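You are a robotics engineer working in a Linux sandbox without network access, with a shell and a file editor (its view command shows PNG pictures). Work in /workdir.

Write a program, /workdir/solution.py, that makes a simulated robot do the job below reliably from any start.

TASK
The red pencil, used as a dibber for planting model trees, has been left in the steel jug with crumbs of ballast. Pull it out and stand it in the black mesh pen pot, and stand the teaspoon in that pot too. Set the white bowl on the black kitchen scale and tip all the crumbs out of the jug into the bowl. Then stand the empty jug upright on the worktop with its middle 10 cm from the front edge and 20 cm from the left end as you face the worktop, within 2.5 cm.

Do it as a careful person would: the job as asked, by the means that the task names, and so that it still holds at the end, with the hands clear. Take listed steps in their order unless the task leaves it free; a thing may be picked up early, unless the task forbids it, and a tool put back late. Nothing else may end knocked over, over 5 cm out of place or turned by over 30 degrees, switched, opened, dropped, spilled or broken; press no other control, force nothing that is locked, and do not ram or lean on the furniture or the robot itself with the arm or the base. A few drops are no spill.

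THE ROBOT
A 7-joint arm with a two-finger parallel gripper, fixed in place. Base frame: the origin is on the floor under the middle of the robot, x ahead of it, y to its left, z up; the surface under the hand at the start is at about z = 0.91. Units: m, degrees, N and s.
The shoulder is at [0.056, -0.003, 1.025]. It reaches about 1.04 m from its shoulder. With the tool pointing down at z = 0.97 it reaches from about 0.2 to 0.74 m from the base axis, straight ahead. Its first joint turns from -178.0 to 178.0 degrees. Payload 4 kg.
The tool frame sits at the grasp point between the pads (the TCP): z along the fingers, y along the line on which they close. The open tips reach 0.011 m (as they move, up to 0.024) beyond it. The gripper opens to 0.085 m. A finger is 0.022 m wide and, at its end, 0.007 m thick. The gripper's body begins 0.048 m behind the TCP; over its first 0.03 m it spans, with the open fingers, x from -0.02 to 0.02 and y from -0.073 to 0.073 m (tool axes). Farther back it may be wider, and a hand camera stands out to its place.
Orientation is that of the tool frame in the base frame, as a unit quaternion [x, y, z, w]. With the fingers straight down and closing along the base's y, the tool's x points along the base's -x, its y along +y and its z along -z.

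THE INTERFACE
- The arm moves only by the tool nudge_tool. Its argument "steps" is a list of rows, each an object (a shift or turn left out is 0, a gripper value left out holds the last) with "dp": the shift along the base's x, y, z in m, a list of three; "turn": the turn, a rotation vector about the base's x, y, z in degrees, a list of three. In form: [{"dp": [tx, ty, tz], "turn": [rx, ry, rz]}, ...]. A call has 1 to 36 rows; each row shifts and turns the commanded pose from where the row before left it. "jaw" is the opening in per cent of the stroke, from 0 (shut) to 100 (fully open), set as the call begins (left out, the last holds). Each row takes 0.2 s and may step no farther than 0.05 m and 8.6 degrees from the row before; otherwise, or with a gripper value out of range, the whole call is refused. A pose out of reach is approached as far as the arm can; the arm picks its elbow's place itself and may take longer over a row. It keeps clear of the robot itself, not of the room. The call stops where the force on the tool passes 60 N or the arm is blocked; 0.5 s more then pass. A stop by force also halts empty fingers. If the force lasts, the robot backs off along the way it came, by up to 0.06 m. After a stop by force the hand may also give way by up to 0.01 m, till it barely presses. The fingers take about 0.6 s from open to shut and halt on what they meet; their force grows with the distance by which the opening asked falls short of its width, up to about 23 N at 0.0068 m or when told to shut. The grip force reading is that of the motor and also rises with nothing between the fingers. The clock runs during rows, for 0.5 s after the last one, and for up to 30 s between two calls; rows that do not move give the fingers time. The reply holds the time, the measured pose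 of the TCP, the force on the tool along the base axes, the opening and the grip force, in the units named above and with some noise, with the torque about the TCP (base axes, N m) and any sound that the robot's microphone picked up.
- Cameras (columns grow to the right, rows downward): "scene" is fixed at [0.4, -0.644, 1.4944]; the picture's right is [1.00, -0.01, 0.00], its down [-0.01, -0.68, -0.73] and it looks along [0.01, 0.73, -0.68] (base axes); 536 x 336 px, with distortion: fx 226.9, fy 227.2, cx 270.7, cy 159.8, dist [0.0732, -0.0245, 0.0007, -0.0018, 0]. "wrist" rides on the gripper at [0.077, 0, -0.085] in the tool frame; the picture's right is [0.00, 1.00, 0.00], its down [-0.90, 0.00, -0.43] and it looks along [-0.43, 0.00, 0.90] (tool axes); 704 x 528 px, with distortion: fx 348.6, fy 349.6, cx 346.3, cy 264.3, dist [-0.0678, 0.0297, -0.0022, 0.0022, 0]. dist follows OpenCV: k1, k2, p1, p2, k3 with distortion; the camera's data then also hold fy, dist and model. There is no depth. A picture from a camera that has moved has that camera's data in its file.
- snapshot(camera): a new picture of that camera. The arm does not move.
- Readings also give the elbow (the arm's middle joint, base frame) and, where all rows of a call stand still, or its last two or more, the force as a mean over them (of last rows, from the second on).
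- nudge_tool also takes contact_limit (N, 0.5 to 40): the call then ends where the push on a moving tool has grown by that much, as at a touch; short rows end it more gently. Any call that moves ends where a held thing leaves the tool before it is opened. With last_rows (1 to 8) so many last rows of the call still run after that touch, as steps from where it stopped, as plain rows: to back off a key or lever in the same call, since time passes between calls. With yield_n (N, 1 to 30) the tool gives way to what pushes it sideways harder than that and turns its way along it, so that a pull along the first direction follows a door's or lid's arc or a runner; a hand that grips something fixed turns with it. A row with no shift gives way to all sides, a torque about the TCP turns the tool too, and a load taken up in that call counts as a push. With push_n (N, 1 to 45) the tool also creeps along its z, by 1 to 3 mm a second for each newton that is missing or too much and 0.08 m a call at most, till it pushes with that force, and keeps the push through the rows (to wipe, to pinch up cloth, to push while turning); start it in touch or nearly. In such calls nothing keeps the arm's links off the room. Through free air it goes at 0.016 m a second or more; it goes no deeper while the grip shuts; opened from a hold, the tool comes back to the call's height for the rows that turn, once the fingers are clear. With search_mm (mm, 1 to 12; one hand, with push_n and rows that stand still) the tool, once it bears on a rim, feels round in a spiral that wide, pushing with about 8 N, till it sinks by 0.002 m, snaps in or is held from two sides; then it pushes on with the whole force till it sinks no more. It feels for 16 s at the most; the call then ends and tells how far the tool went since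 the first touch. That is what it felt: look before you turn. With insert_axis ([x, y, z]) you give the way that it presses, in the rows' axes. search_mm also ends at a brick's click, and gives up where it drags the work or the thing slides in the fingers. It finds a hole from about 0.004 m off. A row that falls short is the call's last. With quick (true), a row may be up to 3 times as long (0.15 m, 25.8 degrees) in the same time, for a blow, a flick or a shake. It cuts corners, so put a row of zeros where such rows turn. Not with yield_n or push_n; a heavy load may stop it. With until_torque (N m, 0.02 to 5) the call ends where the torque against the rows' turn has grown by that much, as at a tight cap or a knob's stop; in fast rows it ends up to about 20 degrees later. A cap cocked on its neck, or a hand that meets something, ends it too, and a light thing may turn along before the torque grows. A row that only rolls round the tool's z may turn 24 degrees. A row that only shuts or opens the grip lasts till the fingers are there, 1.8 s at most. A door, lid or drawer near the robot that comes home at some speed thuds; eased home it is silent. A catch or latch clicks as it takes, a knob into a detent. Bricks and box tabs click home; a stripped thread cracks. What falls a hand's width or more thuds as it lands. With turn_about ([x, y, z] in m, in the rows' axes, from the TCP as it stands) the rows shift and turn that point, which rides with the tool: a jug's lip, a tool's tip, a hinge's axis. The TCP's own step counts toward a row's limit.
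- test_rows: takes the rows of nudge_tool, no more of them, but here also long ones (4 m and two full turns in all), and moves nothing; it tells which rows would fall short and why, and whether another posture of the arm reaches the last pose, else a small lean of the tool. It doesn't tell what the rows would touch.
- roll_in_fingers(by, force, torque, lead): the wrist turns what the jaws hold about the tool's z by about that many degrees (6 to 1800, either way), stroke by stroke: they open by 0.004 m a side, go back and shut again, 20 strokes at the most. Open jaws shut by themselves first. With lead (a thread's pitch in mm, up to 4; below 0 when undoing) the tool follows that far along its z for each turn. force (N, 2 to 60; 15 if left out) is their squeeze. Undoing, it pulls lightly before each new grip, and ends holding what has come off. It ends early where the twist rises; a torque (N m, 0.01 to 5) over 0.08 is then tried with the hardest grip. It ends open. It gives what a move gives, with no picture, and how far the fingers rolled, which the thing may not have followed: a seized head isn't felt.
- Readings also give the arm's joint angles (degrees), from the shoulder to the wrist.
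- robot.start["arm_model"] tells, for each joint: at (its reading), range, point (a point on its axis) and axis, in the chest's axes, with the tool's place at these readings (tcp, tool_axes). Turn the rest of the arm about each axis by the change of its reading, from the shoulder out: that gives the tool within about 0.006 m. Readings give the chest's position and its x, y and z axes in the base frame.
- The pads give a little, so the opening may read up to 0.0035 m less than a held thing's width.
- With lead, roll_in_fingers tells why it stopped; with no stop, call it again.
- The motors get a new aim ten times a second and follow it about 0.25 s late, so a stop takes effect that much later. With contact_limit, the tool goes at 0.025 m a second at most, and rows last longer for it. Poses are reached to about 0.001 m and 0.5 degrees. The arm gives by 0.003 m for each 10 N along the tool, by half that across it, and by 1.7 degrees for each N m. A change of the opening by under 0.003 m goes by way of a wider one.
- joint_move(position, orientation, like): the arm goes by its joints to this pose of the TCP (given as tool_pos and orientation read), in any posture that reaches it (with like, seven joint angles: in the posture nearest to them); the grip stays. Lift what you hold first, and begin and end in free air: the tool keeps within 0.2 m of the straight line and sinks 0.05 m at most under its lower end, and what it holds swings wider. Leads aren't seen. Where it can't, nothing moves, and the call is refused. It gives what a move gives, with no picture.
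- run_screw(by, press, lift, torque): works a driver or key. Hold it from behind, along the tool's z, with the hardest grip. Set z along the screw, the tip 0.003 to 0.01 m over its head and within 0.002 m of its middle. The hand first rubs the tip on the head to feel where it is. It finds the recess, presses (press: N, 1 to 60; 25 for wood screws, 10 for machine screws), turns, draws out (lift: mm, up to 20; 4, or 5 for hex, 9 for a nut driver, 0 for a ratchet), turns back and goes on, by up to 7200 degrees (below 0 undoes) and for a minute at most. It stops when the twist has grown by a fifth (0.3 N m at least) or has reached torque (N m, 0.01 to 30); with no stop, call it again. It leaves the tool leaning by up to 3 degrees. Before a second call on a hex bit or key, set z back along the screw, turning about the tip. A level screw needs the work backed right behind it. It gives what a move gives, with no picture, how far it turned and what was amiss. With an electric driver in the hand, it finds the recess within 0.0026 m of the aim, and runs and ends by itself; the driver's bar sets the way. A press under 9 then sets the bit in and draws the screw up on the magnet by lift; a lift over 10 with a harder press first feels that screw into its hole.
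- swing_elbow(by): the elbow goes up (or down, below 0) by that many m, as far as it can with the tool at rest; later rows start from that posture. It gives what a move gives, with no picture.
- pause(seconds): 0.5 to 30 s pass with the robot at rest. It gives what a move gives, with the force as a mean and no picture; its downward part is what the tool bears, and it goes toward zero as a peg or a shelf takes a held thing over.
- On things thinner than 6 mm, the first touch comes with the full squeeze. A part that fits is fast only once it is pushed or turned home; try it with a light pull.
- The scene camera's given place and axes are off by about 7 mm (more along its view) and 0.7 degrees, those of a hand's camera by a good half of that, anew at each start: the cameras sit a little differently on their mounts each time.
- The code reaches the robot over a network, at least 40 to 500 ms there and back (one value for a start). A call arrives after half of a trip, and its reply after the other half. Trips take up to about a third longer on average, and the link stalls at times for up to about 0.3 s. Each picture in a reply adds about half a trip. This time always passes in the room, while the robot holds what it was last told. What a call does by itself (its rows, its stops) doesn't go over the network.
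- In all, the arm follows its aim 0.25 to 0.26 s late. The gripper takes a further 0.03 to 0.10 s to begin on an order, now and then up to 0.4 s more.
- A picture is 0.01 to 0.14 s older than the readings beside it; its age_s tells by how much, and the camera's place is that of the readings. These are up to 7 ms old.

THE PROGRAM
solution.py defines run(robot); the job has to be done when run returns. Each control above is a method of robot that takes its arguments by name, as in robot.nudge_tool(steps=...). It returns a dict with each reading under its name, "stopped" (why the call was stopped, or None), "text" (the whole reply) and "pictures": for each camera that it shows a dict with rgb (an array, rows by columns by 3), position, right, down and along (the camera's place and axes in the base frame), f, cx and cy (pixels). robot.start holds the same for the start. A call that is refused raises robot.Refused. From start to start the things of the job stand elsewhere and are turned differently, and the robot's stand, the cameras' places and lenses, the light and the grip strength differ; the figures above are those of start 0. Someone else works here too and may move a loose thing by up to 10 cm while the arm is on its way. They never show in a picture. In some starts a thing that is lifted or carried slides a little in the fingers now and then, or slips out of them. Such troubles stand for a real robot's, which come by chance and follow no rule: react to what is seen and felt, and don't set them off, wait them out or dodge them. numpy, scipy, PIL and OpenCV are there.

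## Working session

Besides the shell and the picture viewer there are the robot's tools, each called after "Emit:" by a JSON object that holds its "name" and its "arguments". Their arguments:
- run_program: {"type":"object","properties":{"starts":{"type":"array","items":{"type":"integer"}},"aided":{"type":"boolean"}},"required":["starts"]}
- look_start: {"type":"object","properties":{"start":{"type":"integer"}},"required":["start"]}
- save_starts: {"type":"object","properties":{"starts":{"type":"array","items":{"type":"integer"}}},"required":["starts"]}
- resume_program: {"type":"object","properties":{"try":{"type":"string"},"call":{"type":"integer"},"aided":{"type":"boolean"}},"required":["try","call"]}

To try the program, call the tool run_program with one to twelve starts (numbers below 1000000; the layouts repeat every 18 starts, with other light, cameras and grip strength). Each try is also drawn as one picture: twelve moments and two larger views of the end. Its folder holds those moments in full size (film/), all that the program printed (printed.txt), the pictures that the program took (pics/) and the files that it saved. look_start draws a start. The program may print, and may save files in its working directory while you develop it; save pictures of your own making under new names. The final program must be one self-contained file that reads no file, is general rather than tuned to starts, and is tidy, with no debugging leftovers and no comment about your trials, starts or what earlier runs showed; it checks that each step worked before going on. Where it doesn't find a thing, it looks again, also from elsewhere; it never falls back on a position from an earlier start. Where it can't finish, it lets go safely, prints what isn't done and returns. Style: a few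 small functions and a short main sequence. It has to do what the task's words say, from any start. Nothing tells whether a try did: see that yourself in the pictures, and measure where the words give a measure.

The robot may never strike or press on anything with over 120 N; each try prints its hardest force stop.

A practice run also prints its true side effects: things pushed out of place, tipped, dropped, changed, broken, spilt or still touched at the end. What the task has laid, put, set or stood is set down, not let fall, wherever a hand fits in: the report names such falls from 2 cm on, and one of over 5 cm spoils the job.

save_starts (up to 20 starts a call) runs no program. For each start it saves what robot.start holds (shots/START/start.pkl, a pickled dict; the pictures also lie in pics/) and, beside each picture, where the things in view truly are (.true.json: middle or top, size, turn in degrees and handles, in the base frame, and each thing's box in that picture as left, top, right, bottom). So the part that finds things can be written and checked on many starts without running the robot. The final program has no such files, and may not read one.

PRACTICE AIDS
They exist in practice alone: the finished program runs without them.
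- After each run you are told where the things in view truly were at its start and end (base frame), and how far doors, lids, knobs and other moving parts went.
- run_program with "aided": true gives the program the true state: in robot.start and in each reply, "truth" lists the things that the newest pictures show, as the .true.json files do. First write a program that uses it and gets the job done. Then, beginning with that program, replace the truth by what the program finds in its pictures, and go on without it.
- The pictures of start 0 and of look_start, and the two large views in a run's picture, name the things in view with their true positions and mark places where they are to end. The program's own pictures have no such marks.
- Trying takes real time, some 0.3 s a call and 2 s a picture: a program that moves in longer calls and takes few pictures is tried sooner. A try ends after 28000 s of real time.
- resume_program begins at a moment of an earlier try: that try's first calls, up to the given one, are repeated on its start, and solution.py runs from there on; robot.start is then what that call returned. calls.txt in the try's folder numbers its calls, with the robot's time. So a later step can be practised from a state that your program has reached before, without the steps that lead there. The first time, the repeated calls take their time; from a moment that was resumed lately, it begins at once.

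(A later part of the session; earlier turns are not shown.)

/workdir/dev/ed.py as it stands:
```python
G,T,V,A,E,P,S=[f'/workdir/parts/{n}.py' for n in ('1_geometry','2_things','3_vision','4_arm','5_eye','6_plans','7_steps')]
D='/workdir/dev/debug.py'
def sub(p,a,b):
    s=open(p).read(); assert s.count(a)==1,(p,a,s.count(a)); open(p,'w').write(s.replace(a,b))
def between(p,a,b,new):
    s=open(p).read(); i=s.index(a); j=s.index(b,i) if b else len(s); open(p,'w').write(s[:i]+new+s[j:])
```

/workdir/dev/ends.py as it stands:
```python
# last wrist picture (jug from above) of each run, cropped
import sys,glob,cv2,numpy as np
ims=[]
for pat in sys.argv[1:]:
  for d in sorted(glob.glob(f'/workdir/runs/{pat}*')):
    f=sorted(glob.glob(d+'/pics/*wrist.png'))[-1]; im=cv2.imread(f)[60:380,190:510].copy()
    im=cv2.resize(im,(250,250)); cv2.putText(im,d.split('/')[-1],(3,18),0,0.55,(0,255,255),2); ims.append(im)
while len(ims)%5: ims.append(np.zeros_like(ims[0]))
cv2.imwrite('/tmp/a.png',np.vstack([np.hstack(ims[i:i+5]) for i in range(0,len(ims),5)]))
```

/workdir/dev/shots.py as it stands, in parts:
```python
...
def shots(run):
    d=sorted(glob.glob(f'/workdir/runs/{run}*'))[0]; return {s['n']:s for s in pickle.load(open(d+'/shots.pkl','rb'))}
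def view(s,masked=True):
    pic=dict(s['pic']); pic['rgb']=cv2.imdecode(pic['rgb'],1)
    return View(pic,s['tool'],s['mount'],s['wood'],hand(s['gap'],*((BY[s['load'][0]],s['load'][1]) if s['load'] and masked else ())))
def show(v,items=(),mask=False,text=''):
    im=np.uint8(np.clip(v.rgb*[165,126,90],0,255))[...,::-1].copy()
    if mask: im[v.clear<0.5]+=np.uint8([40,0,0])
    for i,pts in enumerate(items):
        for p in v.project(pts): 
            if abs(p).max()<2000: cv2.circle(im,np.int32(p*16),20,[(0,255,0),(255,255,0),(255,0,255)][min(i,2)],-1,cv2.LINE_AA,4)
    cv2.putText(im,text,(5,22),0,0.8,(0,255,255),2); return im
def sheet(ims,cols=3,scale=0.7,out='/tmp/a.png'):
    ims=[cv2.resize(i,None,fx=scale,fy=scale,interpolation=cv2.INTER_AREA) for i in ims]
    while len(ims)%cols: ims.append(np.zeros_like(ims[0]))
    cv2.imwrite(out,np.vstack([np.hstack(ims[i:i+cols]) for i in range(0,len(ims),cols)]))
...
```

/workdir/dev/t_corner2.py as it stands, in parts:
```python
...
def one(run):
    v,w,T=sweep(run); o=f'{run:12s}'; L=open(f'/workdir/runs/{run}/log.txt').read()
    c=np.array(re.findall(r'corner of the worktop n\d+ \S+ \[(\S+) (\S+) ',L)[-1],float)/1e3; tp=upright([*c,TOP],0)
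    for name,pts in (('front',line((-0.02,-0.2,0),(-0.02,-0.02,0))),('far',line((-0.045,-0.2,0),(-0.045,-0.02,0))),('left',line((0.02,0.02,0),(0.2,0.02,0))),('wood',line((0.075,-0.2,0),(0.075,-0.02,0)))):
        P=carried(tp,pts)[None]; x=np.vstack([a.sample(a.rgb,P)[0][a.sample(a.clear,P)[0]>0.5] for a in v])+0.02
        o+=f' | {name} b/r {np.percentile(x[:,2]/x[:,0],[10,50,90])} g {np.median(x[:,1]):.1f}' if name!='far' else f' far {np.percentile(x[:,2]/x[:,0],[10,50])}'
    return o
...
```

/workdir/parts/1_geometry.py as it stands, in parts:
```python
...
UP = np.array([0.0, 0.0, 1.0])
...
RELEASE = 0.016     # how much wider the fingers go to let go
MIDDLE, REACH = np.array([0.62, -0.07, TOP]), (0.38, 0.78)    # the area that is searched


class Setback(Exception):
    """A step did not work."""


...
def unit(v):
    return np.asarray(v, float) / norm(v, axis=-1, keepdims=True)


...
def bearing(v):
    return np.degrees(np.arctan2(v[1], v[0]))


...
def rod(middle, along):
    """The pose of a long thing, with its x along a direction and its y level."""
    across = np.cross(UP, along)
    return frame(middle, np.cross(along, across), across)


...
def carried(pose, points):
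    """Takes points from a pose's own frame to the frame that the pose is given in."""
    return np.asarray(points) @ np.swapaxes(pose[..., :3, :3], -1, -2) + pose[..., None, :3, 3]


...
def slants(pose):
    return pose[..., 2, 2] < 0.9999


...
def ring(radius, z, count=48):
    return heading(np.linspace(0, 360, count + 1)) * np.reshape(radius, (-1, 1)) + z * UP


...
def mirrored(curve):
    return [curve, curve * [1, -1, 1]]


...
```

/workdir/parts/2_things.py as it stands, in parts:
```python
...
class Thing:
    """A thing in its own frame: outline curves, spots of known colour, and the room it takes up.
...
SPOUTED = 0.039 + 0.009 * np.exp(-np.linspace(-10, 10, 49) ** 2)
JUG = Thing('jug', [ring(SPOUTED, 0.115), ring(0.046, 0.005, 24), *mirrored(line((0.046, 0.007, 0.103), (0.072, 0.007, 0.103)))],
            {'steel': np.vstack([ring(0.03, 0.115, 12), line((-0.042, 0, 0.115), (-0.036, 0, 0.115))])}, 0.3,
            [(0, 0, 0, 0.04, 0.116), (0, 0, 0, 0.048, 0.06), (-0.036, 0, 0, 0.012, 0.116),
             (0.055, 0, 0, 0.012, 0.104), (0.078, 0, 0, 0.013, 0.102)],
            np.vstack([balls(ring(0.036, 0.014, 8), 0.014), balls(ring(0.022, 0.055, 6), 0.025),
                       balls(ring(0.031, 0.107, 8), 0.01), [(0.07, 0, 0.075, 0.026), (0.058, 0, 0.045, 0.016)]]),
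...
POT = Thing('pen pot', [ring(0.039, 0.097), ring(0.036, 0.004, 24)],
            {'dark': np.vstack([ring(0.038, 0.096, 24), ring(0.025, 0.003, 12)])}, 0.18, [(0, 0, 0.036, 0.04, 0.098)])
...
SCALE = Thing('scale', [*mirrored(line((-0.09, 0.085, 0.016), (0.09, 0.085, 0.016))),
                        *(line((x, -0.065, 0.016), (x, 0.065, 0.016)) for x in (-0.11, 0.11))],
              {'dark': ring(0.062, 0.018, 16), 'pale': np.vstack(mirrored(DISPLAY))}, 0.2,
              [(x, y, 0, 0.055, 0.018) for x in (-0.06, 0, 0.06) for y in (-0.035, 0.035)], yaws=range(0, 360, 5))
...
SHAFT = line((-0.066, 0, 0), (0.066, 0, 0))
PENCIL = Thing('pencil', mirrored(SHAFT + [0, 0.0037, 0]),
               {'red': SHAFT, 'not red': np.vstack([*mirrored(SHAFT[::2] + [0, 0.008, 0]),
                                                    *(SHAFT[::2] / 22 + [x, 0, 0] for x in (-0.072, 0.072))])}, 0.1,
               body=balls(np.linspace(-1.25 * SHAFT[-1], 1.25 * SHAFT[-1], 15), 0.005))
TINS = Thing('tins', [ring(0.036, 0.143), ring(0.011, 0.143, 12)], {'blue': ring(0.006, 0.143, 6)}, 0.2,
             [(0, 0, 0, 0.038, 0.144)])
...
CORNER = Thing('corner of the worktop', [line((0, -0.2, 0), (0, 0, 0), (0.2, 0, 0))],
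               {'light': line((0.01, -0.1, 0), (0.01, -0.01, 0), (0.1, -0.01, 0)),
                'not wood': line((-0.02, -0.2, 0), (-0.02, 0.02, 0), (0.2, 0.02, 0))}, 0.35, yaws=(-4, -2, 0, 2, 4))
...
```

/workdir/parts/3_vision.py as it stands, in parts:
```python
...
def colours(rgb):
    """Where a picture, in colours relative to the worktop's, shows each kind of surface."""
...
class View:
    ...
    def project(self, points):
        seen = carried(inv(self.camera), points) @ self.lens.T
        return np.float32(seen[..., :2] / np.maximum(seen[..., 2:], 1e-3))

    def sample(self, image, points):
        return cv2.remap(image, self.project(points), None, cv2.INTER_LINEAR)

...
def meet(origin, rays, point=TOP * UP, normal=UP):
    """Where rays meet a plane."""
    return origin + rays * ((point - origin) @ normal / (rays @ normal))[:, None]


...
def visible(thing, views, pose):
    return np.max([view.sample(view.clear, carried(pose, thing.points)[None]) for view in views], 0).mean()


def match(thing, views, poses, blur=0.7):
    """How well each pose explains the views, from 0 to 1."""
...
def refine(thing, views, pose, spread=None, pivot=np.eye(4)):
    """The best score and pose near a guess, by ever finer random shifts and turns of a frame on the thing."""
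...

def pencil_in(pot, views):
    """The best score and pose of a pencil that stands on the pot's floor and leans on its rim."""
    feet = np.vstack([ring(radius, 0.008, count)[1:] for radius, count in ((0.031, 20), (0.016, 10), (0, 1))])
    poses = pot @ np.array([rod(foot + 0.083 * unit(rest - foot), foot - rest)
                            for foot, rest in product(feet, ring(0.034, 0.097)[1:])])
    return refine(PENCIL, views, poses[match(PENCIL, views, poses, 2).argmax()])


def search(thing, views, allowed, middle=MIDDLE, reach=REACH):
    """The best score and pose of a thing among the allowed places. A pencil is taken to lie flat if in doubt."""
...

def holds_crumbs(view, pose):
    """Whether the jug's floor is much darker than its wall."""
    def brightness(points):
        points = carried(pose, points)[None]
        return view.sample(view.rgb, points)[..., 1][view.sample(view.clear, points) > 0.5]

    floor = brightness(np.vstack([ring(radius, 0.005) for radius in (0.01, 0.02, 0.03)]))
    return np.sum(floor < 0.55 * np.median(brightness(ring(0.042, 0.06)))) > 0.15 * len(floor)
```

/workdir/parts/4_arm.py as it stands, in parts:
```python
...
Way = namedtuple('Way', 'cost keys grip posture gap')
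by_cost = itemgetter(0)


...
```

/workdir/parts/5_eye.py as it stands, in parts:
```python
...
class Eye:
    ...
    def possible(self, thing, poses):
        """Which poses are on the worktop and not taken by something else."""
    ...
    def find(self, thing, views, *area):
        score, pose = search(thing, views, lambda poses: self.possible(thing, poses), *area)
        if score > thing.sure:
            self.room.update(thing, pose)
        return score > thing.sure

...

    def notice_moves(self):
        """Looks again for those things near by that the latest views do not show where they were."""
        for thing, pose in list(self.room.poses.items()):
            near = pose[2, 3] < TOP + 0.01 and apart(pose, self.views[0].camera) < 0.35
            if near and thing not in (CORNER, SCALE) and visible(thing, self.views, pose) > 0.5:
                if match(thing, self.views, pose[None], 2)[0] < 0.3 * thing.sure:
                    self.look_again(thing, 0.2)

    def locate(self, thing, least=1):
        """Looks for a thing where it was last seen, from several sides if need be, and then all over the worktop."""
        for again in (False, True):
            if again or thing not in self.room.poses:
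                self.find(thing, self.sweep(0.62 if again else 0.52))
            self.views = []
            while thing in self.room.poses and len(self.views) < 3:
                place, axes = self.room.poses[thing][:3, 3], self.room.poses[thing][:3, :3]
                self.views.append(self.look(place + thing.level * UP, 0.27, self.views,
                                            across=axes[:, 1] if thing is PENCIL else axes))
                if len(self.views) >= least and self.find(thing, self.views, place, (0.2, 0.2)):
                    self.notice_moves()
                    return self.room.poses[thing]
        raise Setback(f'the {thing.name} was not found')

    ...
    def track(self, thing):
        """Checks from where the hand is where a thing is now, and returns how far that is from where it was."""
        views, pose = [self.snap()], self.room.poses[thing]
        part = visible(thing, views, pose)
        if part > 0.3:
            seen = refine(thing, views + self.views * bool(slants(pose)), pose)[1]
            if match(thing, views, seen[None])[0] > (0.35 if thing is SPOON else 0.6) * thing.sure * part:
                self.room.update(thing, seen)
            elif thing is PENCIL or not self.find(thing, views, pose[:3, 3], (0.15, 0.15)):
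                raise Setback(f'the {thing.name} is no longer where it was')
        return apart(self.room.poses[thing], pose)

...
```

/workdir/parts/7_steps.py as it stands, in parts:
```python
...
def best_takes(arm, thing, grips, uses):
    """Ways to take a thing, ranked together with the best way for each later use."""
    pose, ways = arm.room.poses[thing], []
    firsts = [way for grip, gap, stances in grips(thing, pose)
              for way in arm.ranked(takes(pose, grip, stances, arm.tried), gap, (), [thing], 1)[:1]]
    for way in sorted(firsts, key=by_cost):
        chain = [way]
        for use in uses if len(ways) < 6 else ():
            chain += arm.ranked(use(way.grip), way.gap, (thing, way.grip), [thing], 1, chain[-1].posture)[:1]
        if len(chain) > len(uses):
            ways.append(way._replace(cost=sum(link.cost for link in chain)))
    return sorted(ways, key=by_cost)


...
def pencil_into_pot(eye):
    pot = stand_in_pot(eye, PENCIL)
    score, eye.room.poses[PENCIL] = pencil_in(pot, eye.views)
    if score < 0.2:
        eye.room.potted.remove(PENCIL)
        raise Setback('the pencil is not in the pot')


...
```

View /tmp/a.png

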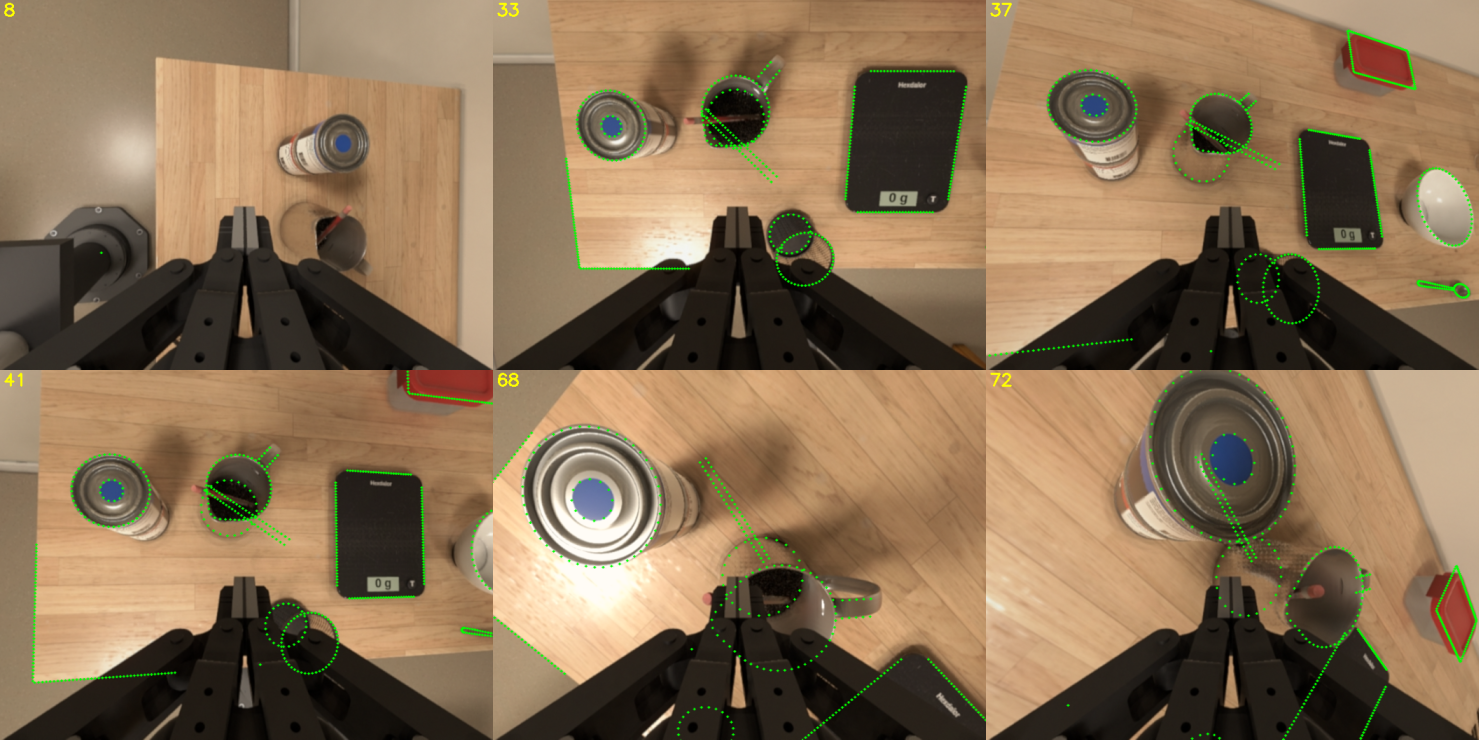

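```bash
cd /workdir/dev; ls ../runs | grep -E "start(10|28|46|64|6|9|17|12|24|27|35|30|42|45|48|53)$" | tr '\n' ' '; cat > t_pj.py <<'E'
from shots import *
S=shots('038_start64'); ks=sorted(S); print(ks[:14])
ims=[]
for n in ks[:2]+ks[6:9]:
    v=view(S[n]); c=np.int32(v.project(np.array([[0.634,0.271,0.99]]))[0])
    im=np.uint8(np.clip(v.rgb*[165,126,90]*1.4,0,255))[...,::-1].copy(); m=im.copy(); m[v.colours['red']>0.5]=(0,255,0)
    ims.append(np.vstack([cv2.getRectSubPix(i,(150,150),tuple(map(float,c))) for i in (im,m)]))
sheet(ims,5,2)
E
OMP_NUM_THREADS=1 python t_pj.py
```

```text
011_start10 011_start12 011_start17 011_start6 012_start27 013_start6 016_start6 017_start6 024_start6 025_start10 026_start12 030_start6 031_start17 036_start45 036_start48 037_start42 037_start46 037_start53 038_start64 [8, 11, 15, 21, 25, 29, 33, 37, 41, 45, 49, 53, 59, 63]
```

View /tmp/a.png

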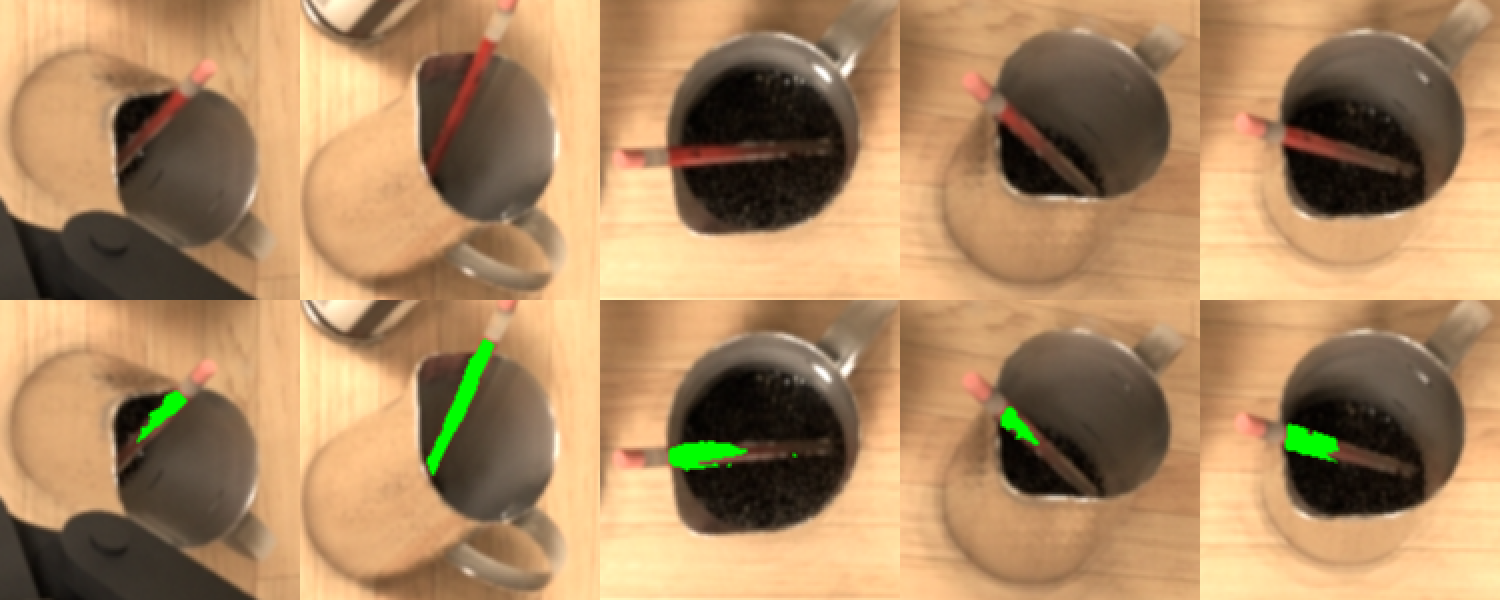

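```bash
cd /workdir/dev; cat > t_pj.py <<'E'
from shots import *
import os
def inside(pose, floor, rim):
    feet = np.vstack([ring(floor*k, 0.008, count)[1:] for k, count in ((1, 20), (0.5, 10), (0, 1))])
    return pose @ np.array([rod(foot + 0.083 * unit(rest - foot), foot - rest) for foot, rest in product(feet, rim[1:])])
UPPER=SHAFT[SHAFT[:,0]<0.0]
TOPP=Thing('pencil', mirrored(SHAFT + [0, 0.0037, 0]),
               {'red': UPPER, 'not red': np.vstack([*mirrored(SHAFT[::2] + [0, 0.008, 0]),
                                                    *(SHAFT[::2] / 22 + [x, 0, 0] for x in (-0.072, 0.072))])}, 0.1)
TOP2=Thing('pencil', mirrored(UPPER + [0, 0.0037, 0]),
               {'red': UPPER, 'not red': np.vstack([*mirrored(UPPER[::2] + [0, 0.008, 0]), SHAFT[::2] / 22 - [0.072, 0, 0]])}, 0.1)
def desc(r): 
    p=r[1]
    if p is None: return 'none'
    return f"{r[0]:.2f} {(p[:3,3]*1e3).round()} y{bearing(p[:3,0]):.0f} s{np.degrees(np.arcsin(-p[2,0])):.0f}"
for run in sys.argv[1:]:
    S=shots(run); ks=sorted(S); mount=S[ks[5]]['mount']; jug=S[ks[5]]['poses']['jug']
    for k in ks[:5]: S[k]['mount']=mount
    t=[S[k]['truth'].get('pencil') for k in ks[:8] if S[k]['truth'].get('pencil')]
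    print(run, t[0]['centre'] if t else '', t[0]['yaw'] if t else '')
    for name,sel in (('survey',ks[:5]),('close1',ks[6:7]),('close2',ks[6:8])):
        V=[view(S[k]) for k in sel]; P=inside(jug,0.04,ring(SPOUTED-0.004,0.115))
        out=[desc(search(PENCIL,V,lambda p:np.ones(len(p),bool)))]
        for T in (PENCIL,TOPP,TOP2): out.append(desc(refine(T,V,P[match(T,V,P,2).argmax()])))
        print('  ',name,' | '.join(out))
E
OMP_NUM_THREADS=1 python t_pj.py 025_start10 037_start46 038_start64 036_start45 036_start48 037_start42 037_start53 038_start54 038_start55 038_start61
```

```text
025_start10 [0.634, 0.271, 0.986] -79.0
   survey 0.26 [639. 270. 980.] y-67 s58 | 0.28 [642. 289. 995.] y-32 s59 | 0.43 [637. 270. 983.] y-67 s58 | 0.63 [636. 269. 983.] y-68 s58
   close1 0.13 [620. 336. 914.] y101 s-0 | 0.49 [ 628.  290. 1002.] y-99 s83 | 0.36 [631. 275. 983.] y-81 s60 | 0.52 [633. 268. 986.] y-80 s59
   close2 0.23 [634. 266. 981.] y-78 s56 | 0.24 [633. 273. 990.] y-78 s58 | 0.39 [634. 274. 989.] y-77 s57 | 0.62 [633. 267. 982.] y-81 s56
037_start46 [0.634, 0.271, 0.986] -79.0
   survey 0.26 [643. 274. 976.] y-62 s58 | 0.28 [643. 286. 988.] y-38 s61 | 0.41 [638. 272. 984.] y-64 s58 | 0.51 [633. 270. 986.] y-71 s60
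   close1 0.13 [633. 253. 914.] y-77 s-0 | 0.45 [629. 284. 993.] y-85 s70 | 0.40 [631. 275. 986.] y-81 s60 | 0.60 [633. 268. 988.] y-81 s59
   close2 0.27 [633. 267. 983.] y-80 s58 | 0.28 [632. 275. 994.] y-80 s58 | 0.39 [632. 275. 994.] y-81 s57 | 0.73 [633. 265. 982.] y-81 s56
038_start64  
   survey 0.23 [641. 272. 979.] y-66 s57 | 0.26 [644. 289. 990.] y-30 s60 | 0.36 [638. 271. 984.] y-64 s58 | 0.60 [635. 267. 980.] y-76 s57
   close1 0.07 [644. 251. 914.] y-84 s-0 | 0.44 [632. 288. 994.] y-64 s77 | 0.50 [632. 279. 997.] y-73 s72 | 0.45 [634. 268. 988.] y-78 s60
   close2 0.04 [641. 252. 914.] y-84 s-0 | 0.16 [ 632.  294. 1000.] y-55 s80 | 0.29 [635. 273. 987.] y-71 s61 | 0.37 [636. 272. 984.] y-73 s61
036_start45 [0.575, 0.29, 1.033] -102.0
   survey 0.72 [ 573.  286. 1033.] y-101 s19 | 0.36 [584. 262. 990.] y-54 s60 | 0.43 [581. 267. 999.] y-62 s58 | 0.48 [578. 251. 988.] y-87 s52
   close1 none | 0.42 [569. 264. 993.] y-95 s64 | 0.43 [566. 250. 985.] y-97 s53 | 0.50 [567. 254. 989.] y-94 s61
   close2 0.77 [ 573.  285. 1033.] y-102 s17 | 0.20 [566. 252. 991.] y-102 s51 | 0.26 [564. 246. 998.] y-99 s52 | 0.29 [570. 263. 990.] y-93 s60
036_start48 [0.572, 0.34, 1.051] -91.0
   survey 0.70 [ 566.  332. 1061.] y-89 s21 | 0.35 [ 591.  302. 1000.] y20 s65 | 0.42 [589. 292. 991.] y27 s60 | 0.44 [589. 292. 992.] y28 s60
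   close1 none | 0.49 [ 571.  280. 1006.] y93 s88 | 0.50 [ 571.  290. 1003.] y89 s79 | 0.64 [571. 287. 999.] y89 s81
   close2 0.77 [ 571.  333. 1051.] y-91 s16 | 0.15 [594. 294. 993.] y28 s59 | 0.18 [596. 288. 985.] y25 s60 | 0.18 [593. 294. 986.] y37 s62
037_start42 [0.575, 0.29, 1.033] -95.0
   survey 0.72 [ 574.  285. 1032.] y-94 s21 | 0.34 [588. 261. 988.] y-49 s57 | 0.39 [589. 269. 989.] y-58 s59 | 0.52 [585. 254. 987.] y-79 s51
   close1 none | 0.50 [570. 242. 986.] y-100 s54 | 0.38 [570. 259. 995.] y-92 s63 | 0.46 [567. 248. 990.] y-106 s58
   close2 0.76 [ 573.  284. 1033.] y-95 s18 | 0.21 [573. 267. 988.] y-95 s65 | 0.24 [572. 267. 988.] y-95 s64 | 0.26 [572. 254. 989.] y-94 s53
037_start53 [0.571, 0.243, 1.032] -109.0
   survey 0.70 [ 568.  239. 1031.] y-109 s27 | 0.41 [ 576.  235. 1000.] y-67 s73 | 0.44 [ 575.  235. 1001.] y-69 s73 | 0.48 [568. 220. 990.] y-97 s63
   close1 0.46 [578. 266. 914.] y-109 s-0 | 0.37 [562. 223. 995.] y-117 s61 | 0.38 [562. 223. 994.] y-117 s61 | 0.43 [561. 213. 985.] y-102 s55
   close2 0.75 [ 568.  238. 1031.] y-109 s26 | 0.22 [564. 230. 993.] y-103 s71 | 0.28 [557. 208. 991.] y-109 s52 | 0.35 [567. 223. 995.] y-97 s58
038_start54  
   survey 0.62 [655. 385. 914.] y-131 s-0 | 0.02 [723. 268. 992.] y-5 s49 | 0.02 [723. 268. 992.] y-5 s49 | 0.03 [726. 274. 989.] y2 s49
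   close1 0.45 [666. 395. 914.] y-130 s-0 | 0.07 [741. 284. 994.] y-92 s60 | 0.12 [741. 284. 994.] y-92 s60 | 0.04 [717. 280. 994.] y-118 s56
   close2 0.27 [663. 395. 914.] y48 s-0 | 0.04 [ 701.  244. 1003.] y-120 s83 | 0.08 [ 701.  244. 1003.] y-120 s83 | 0.05 [ 697.  247. 1007.] y-118 s79
038_start55  
   survey 0.41 [663. 294. 914.] y-131 s-0 | 0.01 [706. 153. 991.] y146 s78 | 0.01 [706. 153. 991.] y146 s78 | 0.02 [713. 187. 989.] y34 s49
   close1 0.45 [665. 294. 914.] y-130 s-0 | 0.03 [718. 210. 992.] y-107 s65 | 0.03 [718. 210. 992.] y-107 s65 | 0.03 [721. 208. 989.] y-30 s53
   close2 0.18 [663. 293. 914.] y-130 s-0 | 0.02 [ 690.  169. 1009.] y-131 s87 | 0.03 [ 690.  169. 1009.] y-131 s87 | 0.02 [ 715.  153. 1001.] y-166 s82
038_start61  
   survey 0.52 [664. 345. 914.] y49 s-0 | 0.01 [707. 155. 999.] y-179 s89 | 0.01 [707. 155. 999.] y-179 s89 | 0.02 [702. 195. 984.] y-11 s50
   close1 0.49 [665. 344. 914.] y-129 s-0 | 0.05 [699. 202. 986.] y-72 s53 | 0.05 [699. 202. 986.] y-72 s53 | 0.04 [701. 200. 984.] y-70 s53
   close2 0.21 [664. 344. 914.] y-129 s-0 | 0.01 [695. 200. 984.] y-60 s52 | 0.01 [695. 200. 984.] y-60 s52 | 0.04 [735. 167. 995.] y-139 s77
```

```bash
cd /workdir/dev; cat > t_c.py <<'E'
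from shots import *
S=shots('038_start54'); ims=[]
for n in (173,177,193,204,218,238):
    s=S[min(S,key=lambda k:abs(k-n))]; v=view(s,False); it=[]
    if s['load']:
        p=s['tool']@inv(s['load'][1]); it=[carried(p,np.vstack([ring(r,0.005,16) for r in (0.01,0.02,0.03)])),carried(p,ring(0.042,0.06))]
    ims.append(show(v,it,text=str(s['n'])))
sheet(ims,3,0.7)
E
OMP_NUM_THREADS=1 python t_c.py
```

```text
(no output)
```

View /tmp/a.png

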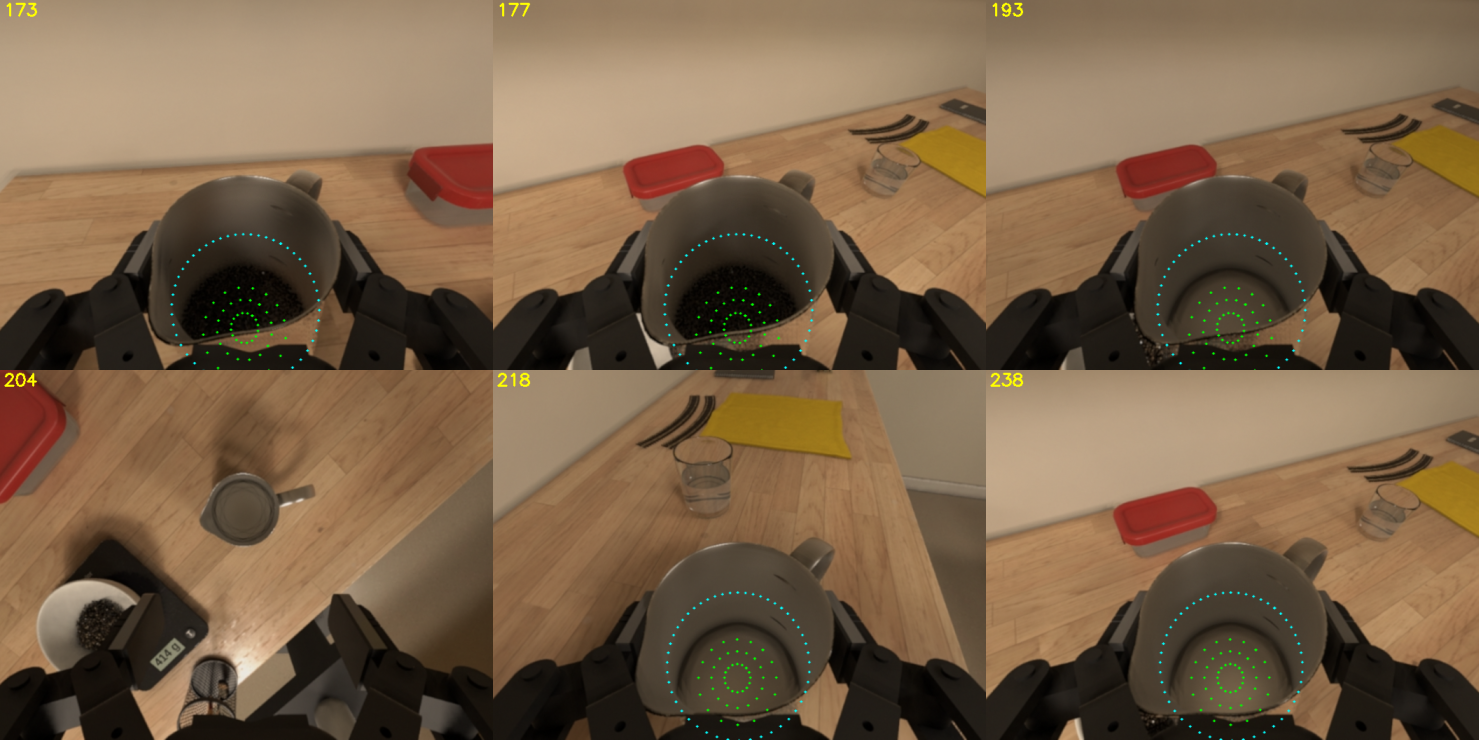

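```bash
cd /workdir/dev; cat > e1.py <<'EOF'
from ed import *
between(V,'def holds_crumbs','\n\n\n\n','') if False else None
s=open(V).read()
s=s[:s.index('def holds_crumbs')]+'''def holds_crumbs(view, pose):
    """Whether the jug's floor, as far as it shows through the mouth, is much darker than its wall."""
    def brightness(points):
        eye = (inv(pose) @ view.camera)[:3, 3]
        shown = norm(meet(eye, points - eye, 0.115 * UP)[:, :2], axis=1) < 0.035
        return view.sample(view.rgb, carried(pose, points)[None])[0, shown, 1]

    floor = brightness(np.vstack([ring(radius, 0.005) for radius in (0.01, 0.02, 0.03)]))
    return np.sum(floor < 0.55 * np.median(brightness(ring(0.042, 0.06)))) > 0.15 * len(floor)


'''
open(V,'w').write(s)
sub(V,'''def pencil_in(pot, views):
    """The best score and pose of a pencil that stands on the pot's floor and leans on its rim."""
    feet = np.vstack([ring(radius, 0.008, count)[1:] for radius, count in ((0.031, 20), (0.016, 10), (0, 1))])
    poses = pot @ np.array([rod(foot + 0.083 * unit(rest - foot), foot - rest)
                            for foot, rest in product(feet, ring(0.034, 0.097)[1:])])
    return refine(PENCIL, views, poses[match(PENCIL, views, poses, 2).argmax()])
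''','''def pencil_in(vessel, pose, views):
    """The best score and pose of a pencil that stands on the floor of the pot or jug and leans on its rim."""
    floor, rim = (0.031, ring(0.034, 0.097)) if vessel is POT else (0.04, ring(SPOUTED - 0.004, 0.115))
    feet = np.vstack([ring(radius, 0.008, count)[1:] for radius, count in ((floor, 20), (floor / 2, 10), (0, 1))])
    poses = pose @ np.array([rod(foot + 0.083 * unit(rest - foot), foot - rest) for foot, rest in product(feet, rim)])
    return refine(PENCIL_TOP, views, poses[match(PENCIL_TOP, views, poses, 2).argmax()])
''')
sub(T,'''TINS = Thing(''','''UPPER = SHAFT[SHAFT[:, 0] < 0]
PENCIL_TOP = Thing('upper half of a pencil that stands in something', mirrored(UPPER + [0, 0.0037, 0]),
                   {'red': UPPER, 'not red': np.vstack([*mirrored(UPPER[::2] + [0, 0.008, 0]), FERRULE])}, 0.2)
TINS = Thing(''')
sub(T,'''PENCIL = Thing('pencil', mirrored(SHAFT + [0, 0.0037, 0]),
               {'red': SHAFT, 'not red': np.vstack([*mirrored(SHAFT[::2] + [0, 0.008, 0]),
                                                    *(SHAFT[::2] / 22 + [x, 0, 0] for x in (-0.072, 0.072))])}, 0.1,
''','''FERRULE = SHAFT[::2] / 22 - [0.072, 0, 0]
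PENCIL = Thing('pencil', mirrored(SHAFT + [0, 0.0037, 0]),
               {'red': SHAFT, 'not red': np.vstack([*mirrored(SHAFT[::2] + [0, 0.008, 0]), FERRULE, -FERRULE])}, 0.1,
''')
EOF
python e1.py; cat > t_c.py <<'E'
from shots import *
import re,os
def frac(view,pose):
    def brightness(points):
        eye = (inv(pose) @ view.camera)[:3, 3]
        shown = norm(meet(eye, points - eye, 0.115 * UP)[:, :2], axis=1) < 0.035
        return view.sample(view.rgb, carried(pose, points)[None])[0, shown, 1]
    floor = brightness(np.vstack([ring(radius, 0.005) for radius in (0.01, 0.02, 0.03)])); w=brightness(ring(0.042, 0.06))
    return f'{np.mean(floor<0.55*np.median(w)):.2f}({np.median(floor)/np.median(w):.2f},{len(floor)},{len(w)})'
for d in sorted(glob.glob('/workdir/runs/03[5-8]*')):
    run=os.path.basename(d); S=shots(run); log=open(d+'/log.txt').read()
    out=[]
    for n,s in S.items():
        if s['load'] and s['load'][0]=='jug' and f'load #{n} jug' in log: out.append(frac(view(s,False),s['tool']@inv(s['load'][1])))
    pj=[]
    for m in re.finditer(r' go #(\d+).*\n search pen pot n2.*\n(?:.*\n){0,3}? inpot (\S+)',log):
        ks=sorted(S); i=ks.index(int(m[1])+2); V=[view(S[k]) for k in ks[i-1:i+1]]; pot=S[ks[i+1]]['poses']['pen pot']
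        pj.append(f"{m[2]}>{pencil_in(POT,pot,V)[0]:.2f}")
    ks=sorted(S); pj.append(f"no {pencil_in(POT,S[ks[6]]['poses']['pen pot'],[view(S[ks[5]])])[0]:.2f}")
    print(run,' '.join(out),'|',*pj)
E
OMP_NUM_THREADS=1 python t_c.py
```

```text
035_start0 1.00(0.15,61,24) 0.99(0.15,120,28) 1.00(0.17,120,28) 0.00(1.29,120,28) 0.00(1.28,120,28) | 0.73>0.73 0.29>0.73 no 0.03
035_start2 0.99(0.20,136,30) 1.00(0.14,136,30) 1.00(0.18,142,32) 0.01(1.08,142,32) 0.00(1.11,136,30) 0.00(1.28,139,31) | 0.70>0.76 0.29>0.75 no 0.03
035_start4 1.00(0.20,128,28) 1.00(0.19,128,28) 0.00(1.11,128,28) 0.00(1.17,128,28) | 0.71>0.75 0.35>0.75 no 0.02
035_start8 0.96(0.22,140,32) 1.00(0.19,140,32) 1.00(0.19,99,27) 1.00(0.18,99,27) 0.00(1.17,99,27) 0.00(1.26,99,27) | 0.75>0.76 0.30>0.60 no 0.03
036_start37 1.00(0.15,131,28) 1.00(0.19,131,28) 0.00(1.11,131,28) 0.00(1.12,135,30) 0.00(1.18,132,28) | 0.70>0.74 no 0.02
036_start41 1.00(0.15,112,27) 1.00(0.19,118,27) 0.00(1.18,118,27) 0.00(1.22,118,27) | 0.75>0.76 0.32>0.75 no 0.03
036_start43 0.99(0.15,147,33) 0.99(0.15,147,33) 0.05(1.04,147,33) 0.02(1.17,131,29) | 0.70>0.76 0.27>0.76 no 0.02
036_start45 1.00(0.19,123,27) 1.00(0.19,123,27) 0.99(0.16,147,32) 1.00(0.17,123,27) 1.00(0.15,123,27) 0.00(1.08,123,27) 0.00(1.13,131,27) | 0.67>0.69 0.27>0.65 no 0.03
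036_start47 1.00(0.16,132,28) 1.00(0.16,132,28) 0.00(1.14,132,28) 0.00(1.15,132,28) | 0.70>0.76 0.38>0.72 no 0.02
036_start48 0.95(0.20,116,27) 1.00(0.16,123,27) 0.00(1.23,123,27) 0.00(1.10,123,27) | 0.68>0.76 0.32>0.68 no 0.03
037_start38 1.00(0.13,145,30) 1.00(0.19,145,30) 0.04(1.31,145,30) 0.04(1.22,145,30) | 0.70>0.76 no 0.02
037_start39 0.99(0.15,113,27) 1.00(0.18,113,27) 1.00(0.20,111,27) 0.00(1.12,111,27) 0.00(1.17,133,29) 0.00(1.13,139,29) | 0.72>0.66 no 0.03
037_start42 0.90(0.23,126,28) 0.97(0.19,126,28) 0.00(1.34,126,28) 0.00(1.17,126,28) | 0.70>0.71 no 0.01
037_start46 0.98(0.14,132,28) 1.00(0.18,147,32) 0.07(1.13,147,32) 0.07(1.06,147,32) 0.00(1.34,133,29) 0.00(1.27,133,29) | 0.67>0.69 no 0.02
037_start49 1.00(0.16,133,29) 1.00(0.15,133,29) 1.00(0.16,133,29) 1.00(0.15,133,29) 1.00(0.14,135,29) 0.00(1.13,135,29) 0.00(1.18,135,29) | 0.71>0.76 no 0.02
037_start50 0.99(0.18,136,30) 1.00(0.21,136,30) 0.00(1.09,136,30) 0.00(1.07,136,30) | 0.70>0.72 no 0.00
037_start52 1.00(0.17,111,27) 1.00(0.18,111,27) 0.00(1.11,111,27) 0.00(1.12,111,27) | 0.66>0.68 no 0.02
037_start53 0.60(0.40,133,28) 0.53(0.50,133,28) 0.75(0.25,133,28) 0.67(0.32,133,29) 0.29(1.13,133,29) 0.00(79.54,133,29) 0.00(6.24,133,29) | 0.58>0.72 no 0.02
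038_start54 1.00(0.16,57,24) 1.00(0.21,57,24) 0.00(1.18,57,24) 0.00(0.99,117,27) 0.00(1.28,117,27) 0.00(1.29,117,27) 0.00(1.27,117,27) | 0.72>0.74 no 0.03
038_start55 0.95(0.20,134,30) 1.00(0.18,134,30) 0.00(1.15,134,30) 0.00(1.23,134,30) | 0.66>0.70 no 0.02
038_start57 0.92(0.19,117,26) 1.00(0.22,117,26) 0.00(1.29,117,26) 0.00(1.17,117,26) 0.00(1.16,132,28) | 0.43>0.52 no 0.02
038_start59 0.92(0.22,132,29) 1.00(0.19,132,29) 0.00(1.12,132,29) 0.00(1.18,132,29) | 0.75>0.76 no 0.04
038_start61 1.00(0.21,126,28) 1.00(0.18,126,28) 0.00(1.20,126,28) 0.00(1.18,147,33) | 0.73>0.74 no 0.02
038_start64  | no 0.01
```

```bash
cd /workdir/dev; cat > e2.py <<'EOF'
from ed import *
sub(V,'> 0.15 * len(floor)','> 0.3 * len(floor)')
sub(E,'''        score, pose = search(thing, views, lambda poses: self.possible(thing, poses), *area)
''','''        found = [search(thing, views, partial(self.possible, thing), *area)]
        if thing is PENCIL and JUG in self.room.poses:
            found.append(pencil_in(JUG, self.room.poses[JUG], views))
        score, pose = max(found, key=first)
''')
sub(E,'''                if len(self.views) >= least and self.find(thing, self.views, place, (0.2, 0.2)):
                    self.notice_moves()
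                    return self.room.poses[thing]
''','''                if len(self.views) >= least:
                    self.notice_moves(thing)
                    if self.find(thing, self.views, place, (0.2, 0.2)):
                        return self.room.poses[thing]
''')
sub(E,'''    def notice_moves(self):
        """Looks again for those things near by that the latest views do not show where they were."""''','''    def notice_moves(self, sought):
        """Looks again for the other things near by that the latest views do not show where they were."""''')
sub(E,'thing not in (CORNER, SCALE) and','thing not in (sought, CORNER, SCALE) and')
sub(E,'''        part = visible(thing, views, pose)
        if part > 0.3:
            seen = refine(thing, views + self.views * bool(slants(pose)), pose)[1]
            if match(thing, views, seen[None])[0] >''','''        model = PENCIL_TOP if thing is PENCIL and pose[2, 0] < -0.7 else thing
        part = visible(model, views, pose)
        if part > 0.3:
            seen = refine(model, views + self.views * bool(slants(pose)), pose)[1]
            if match(model, views, seen[None])[0] >''')
sub(S,'pencil_in(pot, eye.views)\n    if score < 0.2:','pencil_in(POT, pot, eye.views)\n    if score < PENCIL_TOP.sure:')
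sub(A,"by_cost = itemgetter(0)\n","first = itemgetter(0)\n")
for p in (A,S):
    s=open(p).read().replace('key=by_cost','key=first'); open(p,'w').write(s)
EOF
python e2.py; grep -n "first" ../parts/*.py | cut -c1-170
```

```text
../parts/4_arm.py:5:    first = np.unwrap(np.arctan2(turns[:, 1, 2], turns[:, 0, 2]), period=np.pi)
../parts/4_arm.py:6:    rest = Rot.from_euler('Z', -first[:, None]).as_matrix() @ turns
../parts/4_arm.py:8:    return np.degrees(np.column_stack([first, np.arctan2(rest[:, 0, 2], rest[:, 2, 2]), last]))
../parts/4_arm.py:12:first = itemgetter(0)
../parts/4_arm.py:97:        """The best workable ways among options of (cost, key poses, grip), the best first."""
../parts/4_arm.py:100:        for cost, keys, grip in sorted(options, key=first):
../parts/4_arm.py:105:                insort(ways, Way(cost + strain, keys, grip, posture, gap), key=first)
../parts/4_arm.py:134:        """Goes to the first pose of the best way that the arm can get to, and returns that way."""
../parts/4_arm.py:163:        for first in range(0, len(rows), 36):
../parts/4_arm.py:164:            if self.note(self.robot.nudge_tool(steps=rows[first:first + 36], **options), 'contact_limit' in options):
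../parts/5_eye.py:16:        self.first = View(picture, arm.pose, self.mount, self.wood, arm.shape)
../parts/5_eye.py:49:        views = [self.first, *self.sweep(0.52)]
../parts/5_eye.py:77:        score, pose = max(found, key=first)
../parts/6_plans.py:40:    """Paths down to a grip and up again with the thing, which is first drawn out if it slants."""
../parts/7_steps.py:6:    firsts = [way for grip, gap, stances in grips(thing, pose)
../parts/7_steps.py:8:    for way in sorted(firsts, key=first):
../parts/7_steps.py:14:    return sorted(ways, key=first)
```

```bash
cd /workdir/dev; cat > e3.py <<'EOF'
from ed import *
sub(A,"first = itemgetter(0)\n","")
sub(G,"class Setback","by_cost = by_score = itemgetter(0)\n\n\nclass Setback")
s=open(G).read().replace("# the area that is searched\n\n\nby_cost","# the area that is searched\nby_cost"); open(G,'w').write(s)
for p in (A,S):
    s=open(p).read().replace('key=first','key=by_cost'); open(p,'w').write(s)
sub(E,'key=first','key=by_score')
EOF
python e3.py; sed -n 14,30p ../parts/1_geometry.py; sed -n 8,16p ../parts/4_arm.py; cd ..; sed -i "s/^wrap(G,'pencil_in',.*/wrap(G,'pencil_in',lambda r,dt,v,*a:say(f' in {v.name} {r[0]:.2f}',fmt(r[1][:3,3]),off(PENCIL,r[1])))/" dev/debug.py; ./build.sh dev; cd dev; python ends.py 038
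```

```text
from numpy.linalg import inv, norm
from scipy.optimize import least_squares
from scipy.spatial.transform import Rotation as Rot

UP = np.array([0.0, 0.0, 1.0])
TOP = 0.91          # height of the worktop
TIP = 0.023         # how far the nearly shut fingertips reach beyond the TCP
OPEN = 0.085        # the widest gap
RELEASE = 0.016     # how much wider the fingers go to let go
MIDDLE, REACH = np.array([0.62, -0.07, TOP]), (0.38, 0.78)    # the area that is searched
by_cost = by_score = itemgetter(0)


class Setback(Exception):
    """A step did not work."""


    return np.degrees(np.column_stack([first, np.arctan2(rest[:, 0, 2], rest[:, 2, 2]), last]))


Way = namedtuple('Way', 'cost keys grip posture gap')


class Arm:
    """Plans and makes moves. The load is a held thing and the tool's pose on it; safe is a pose to back off to."""

1171 solution.py
```

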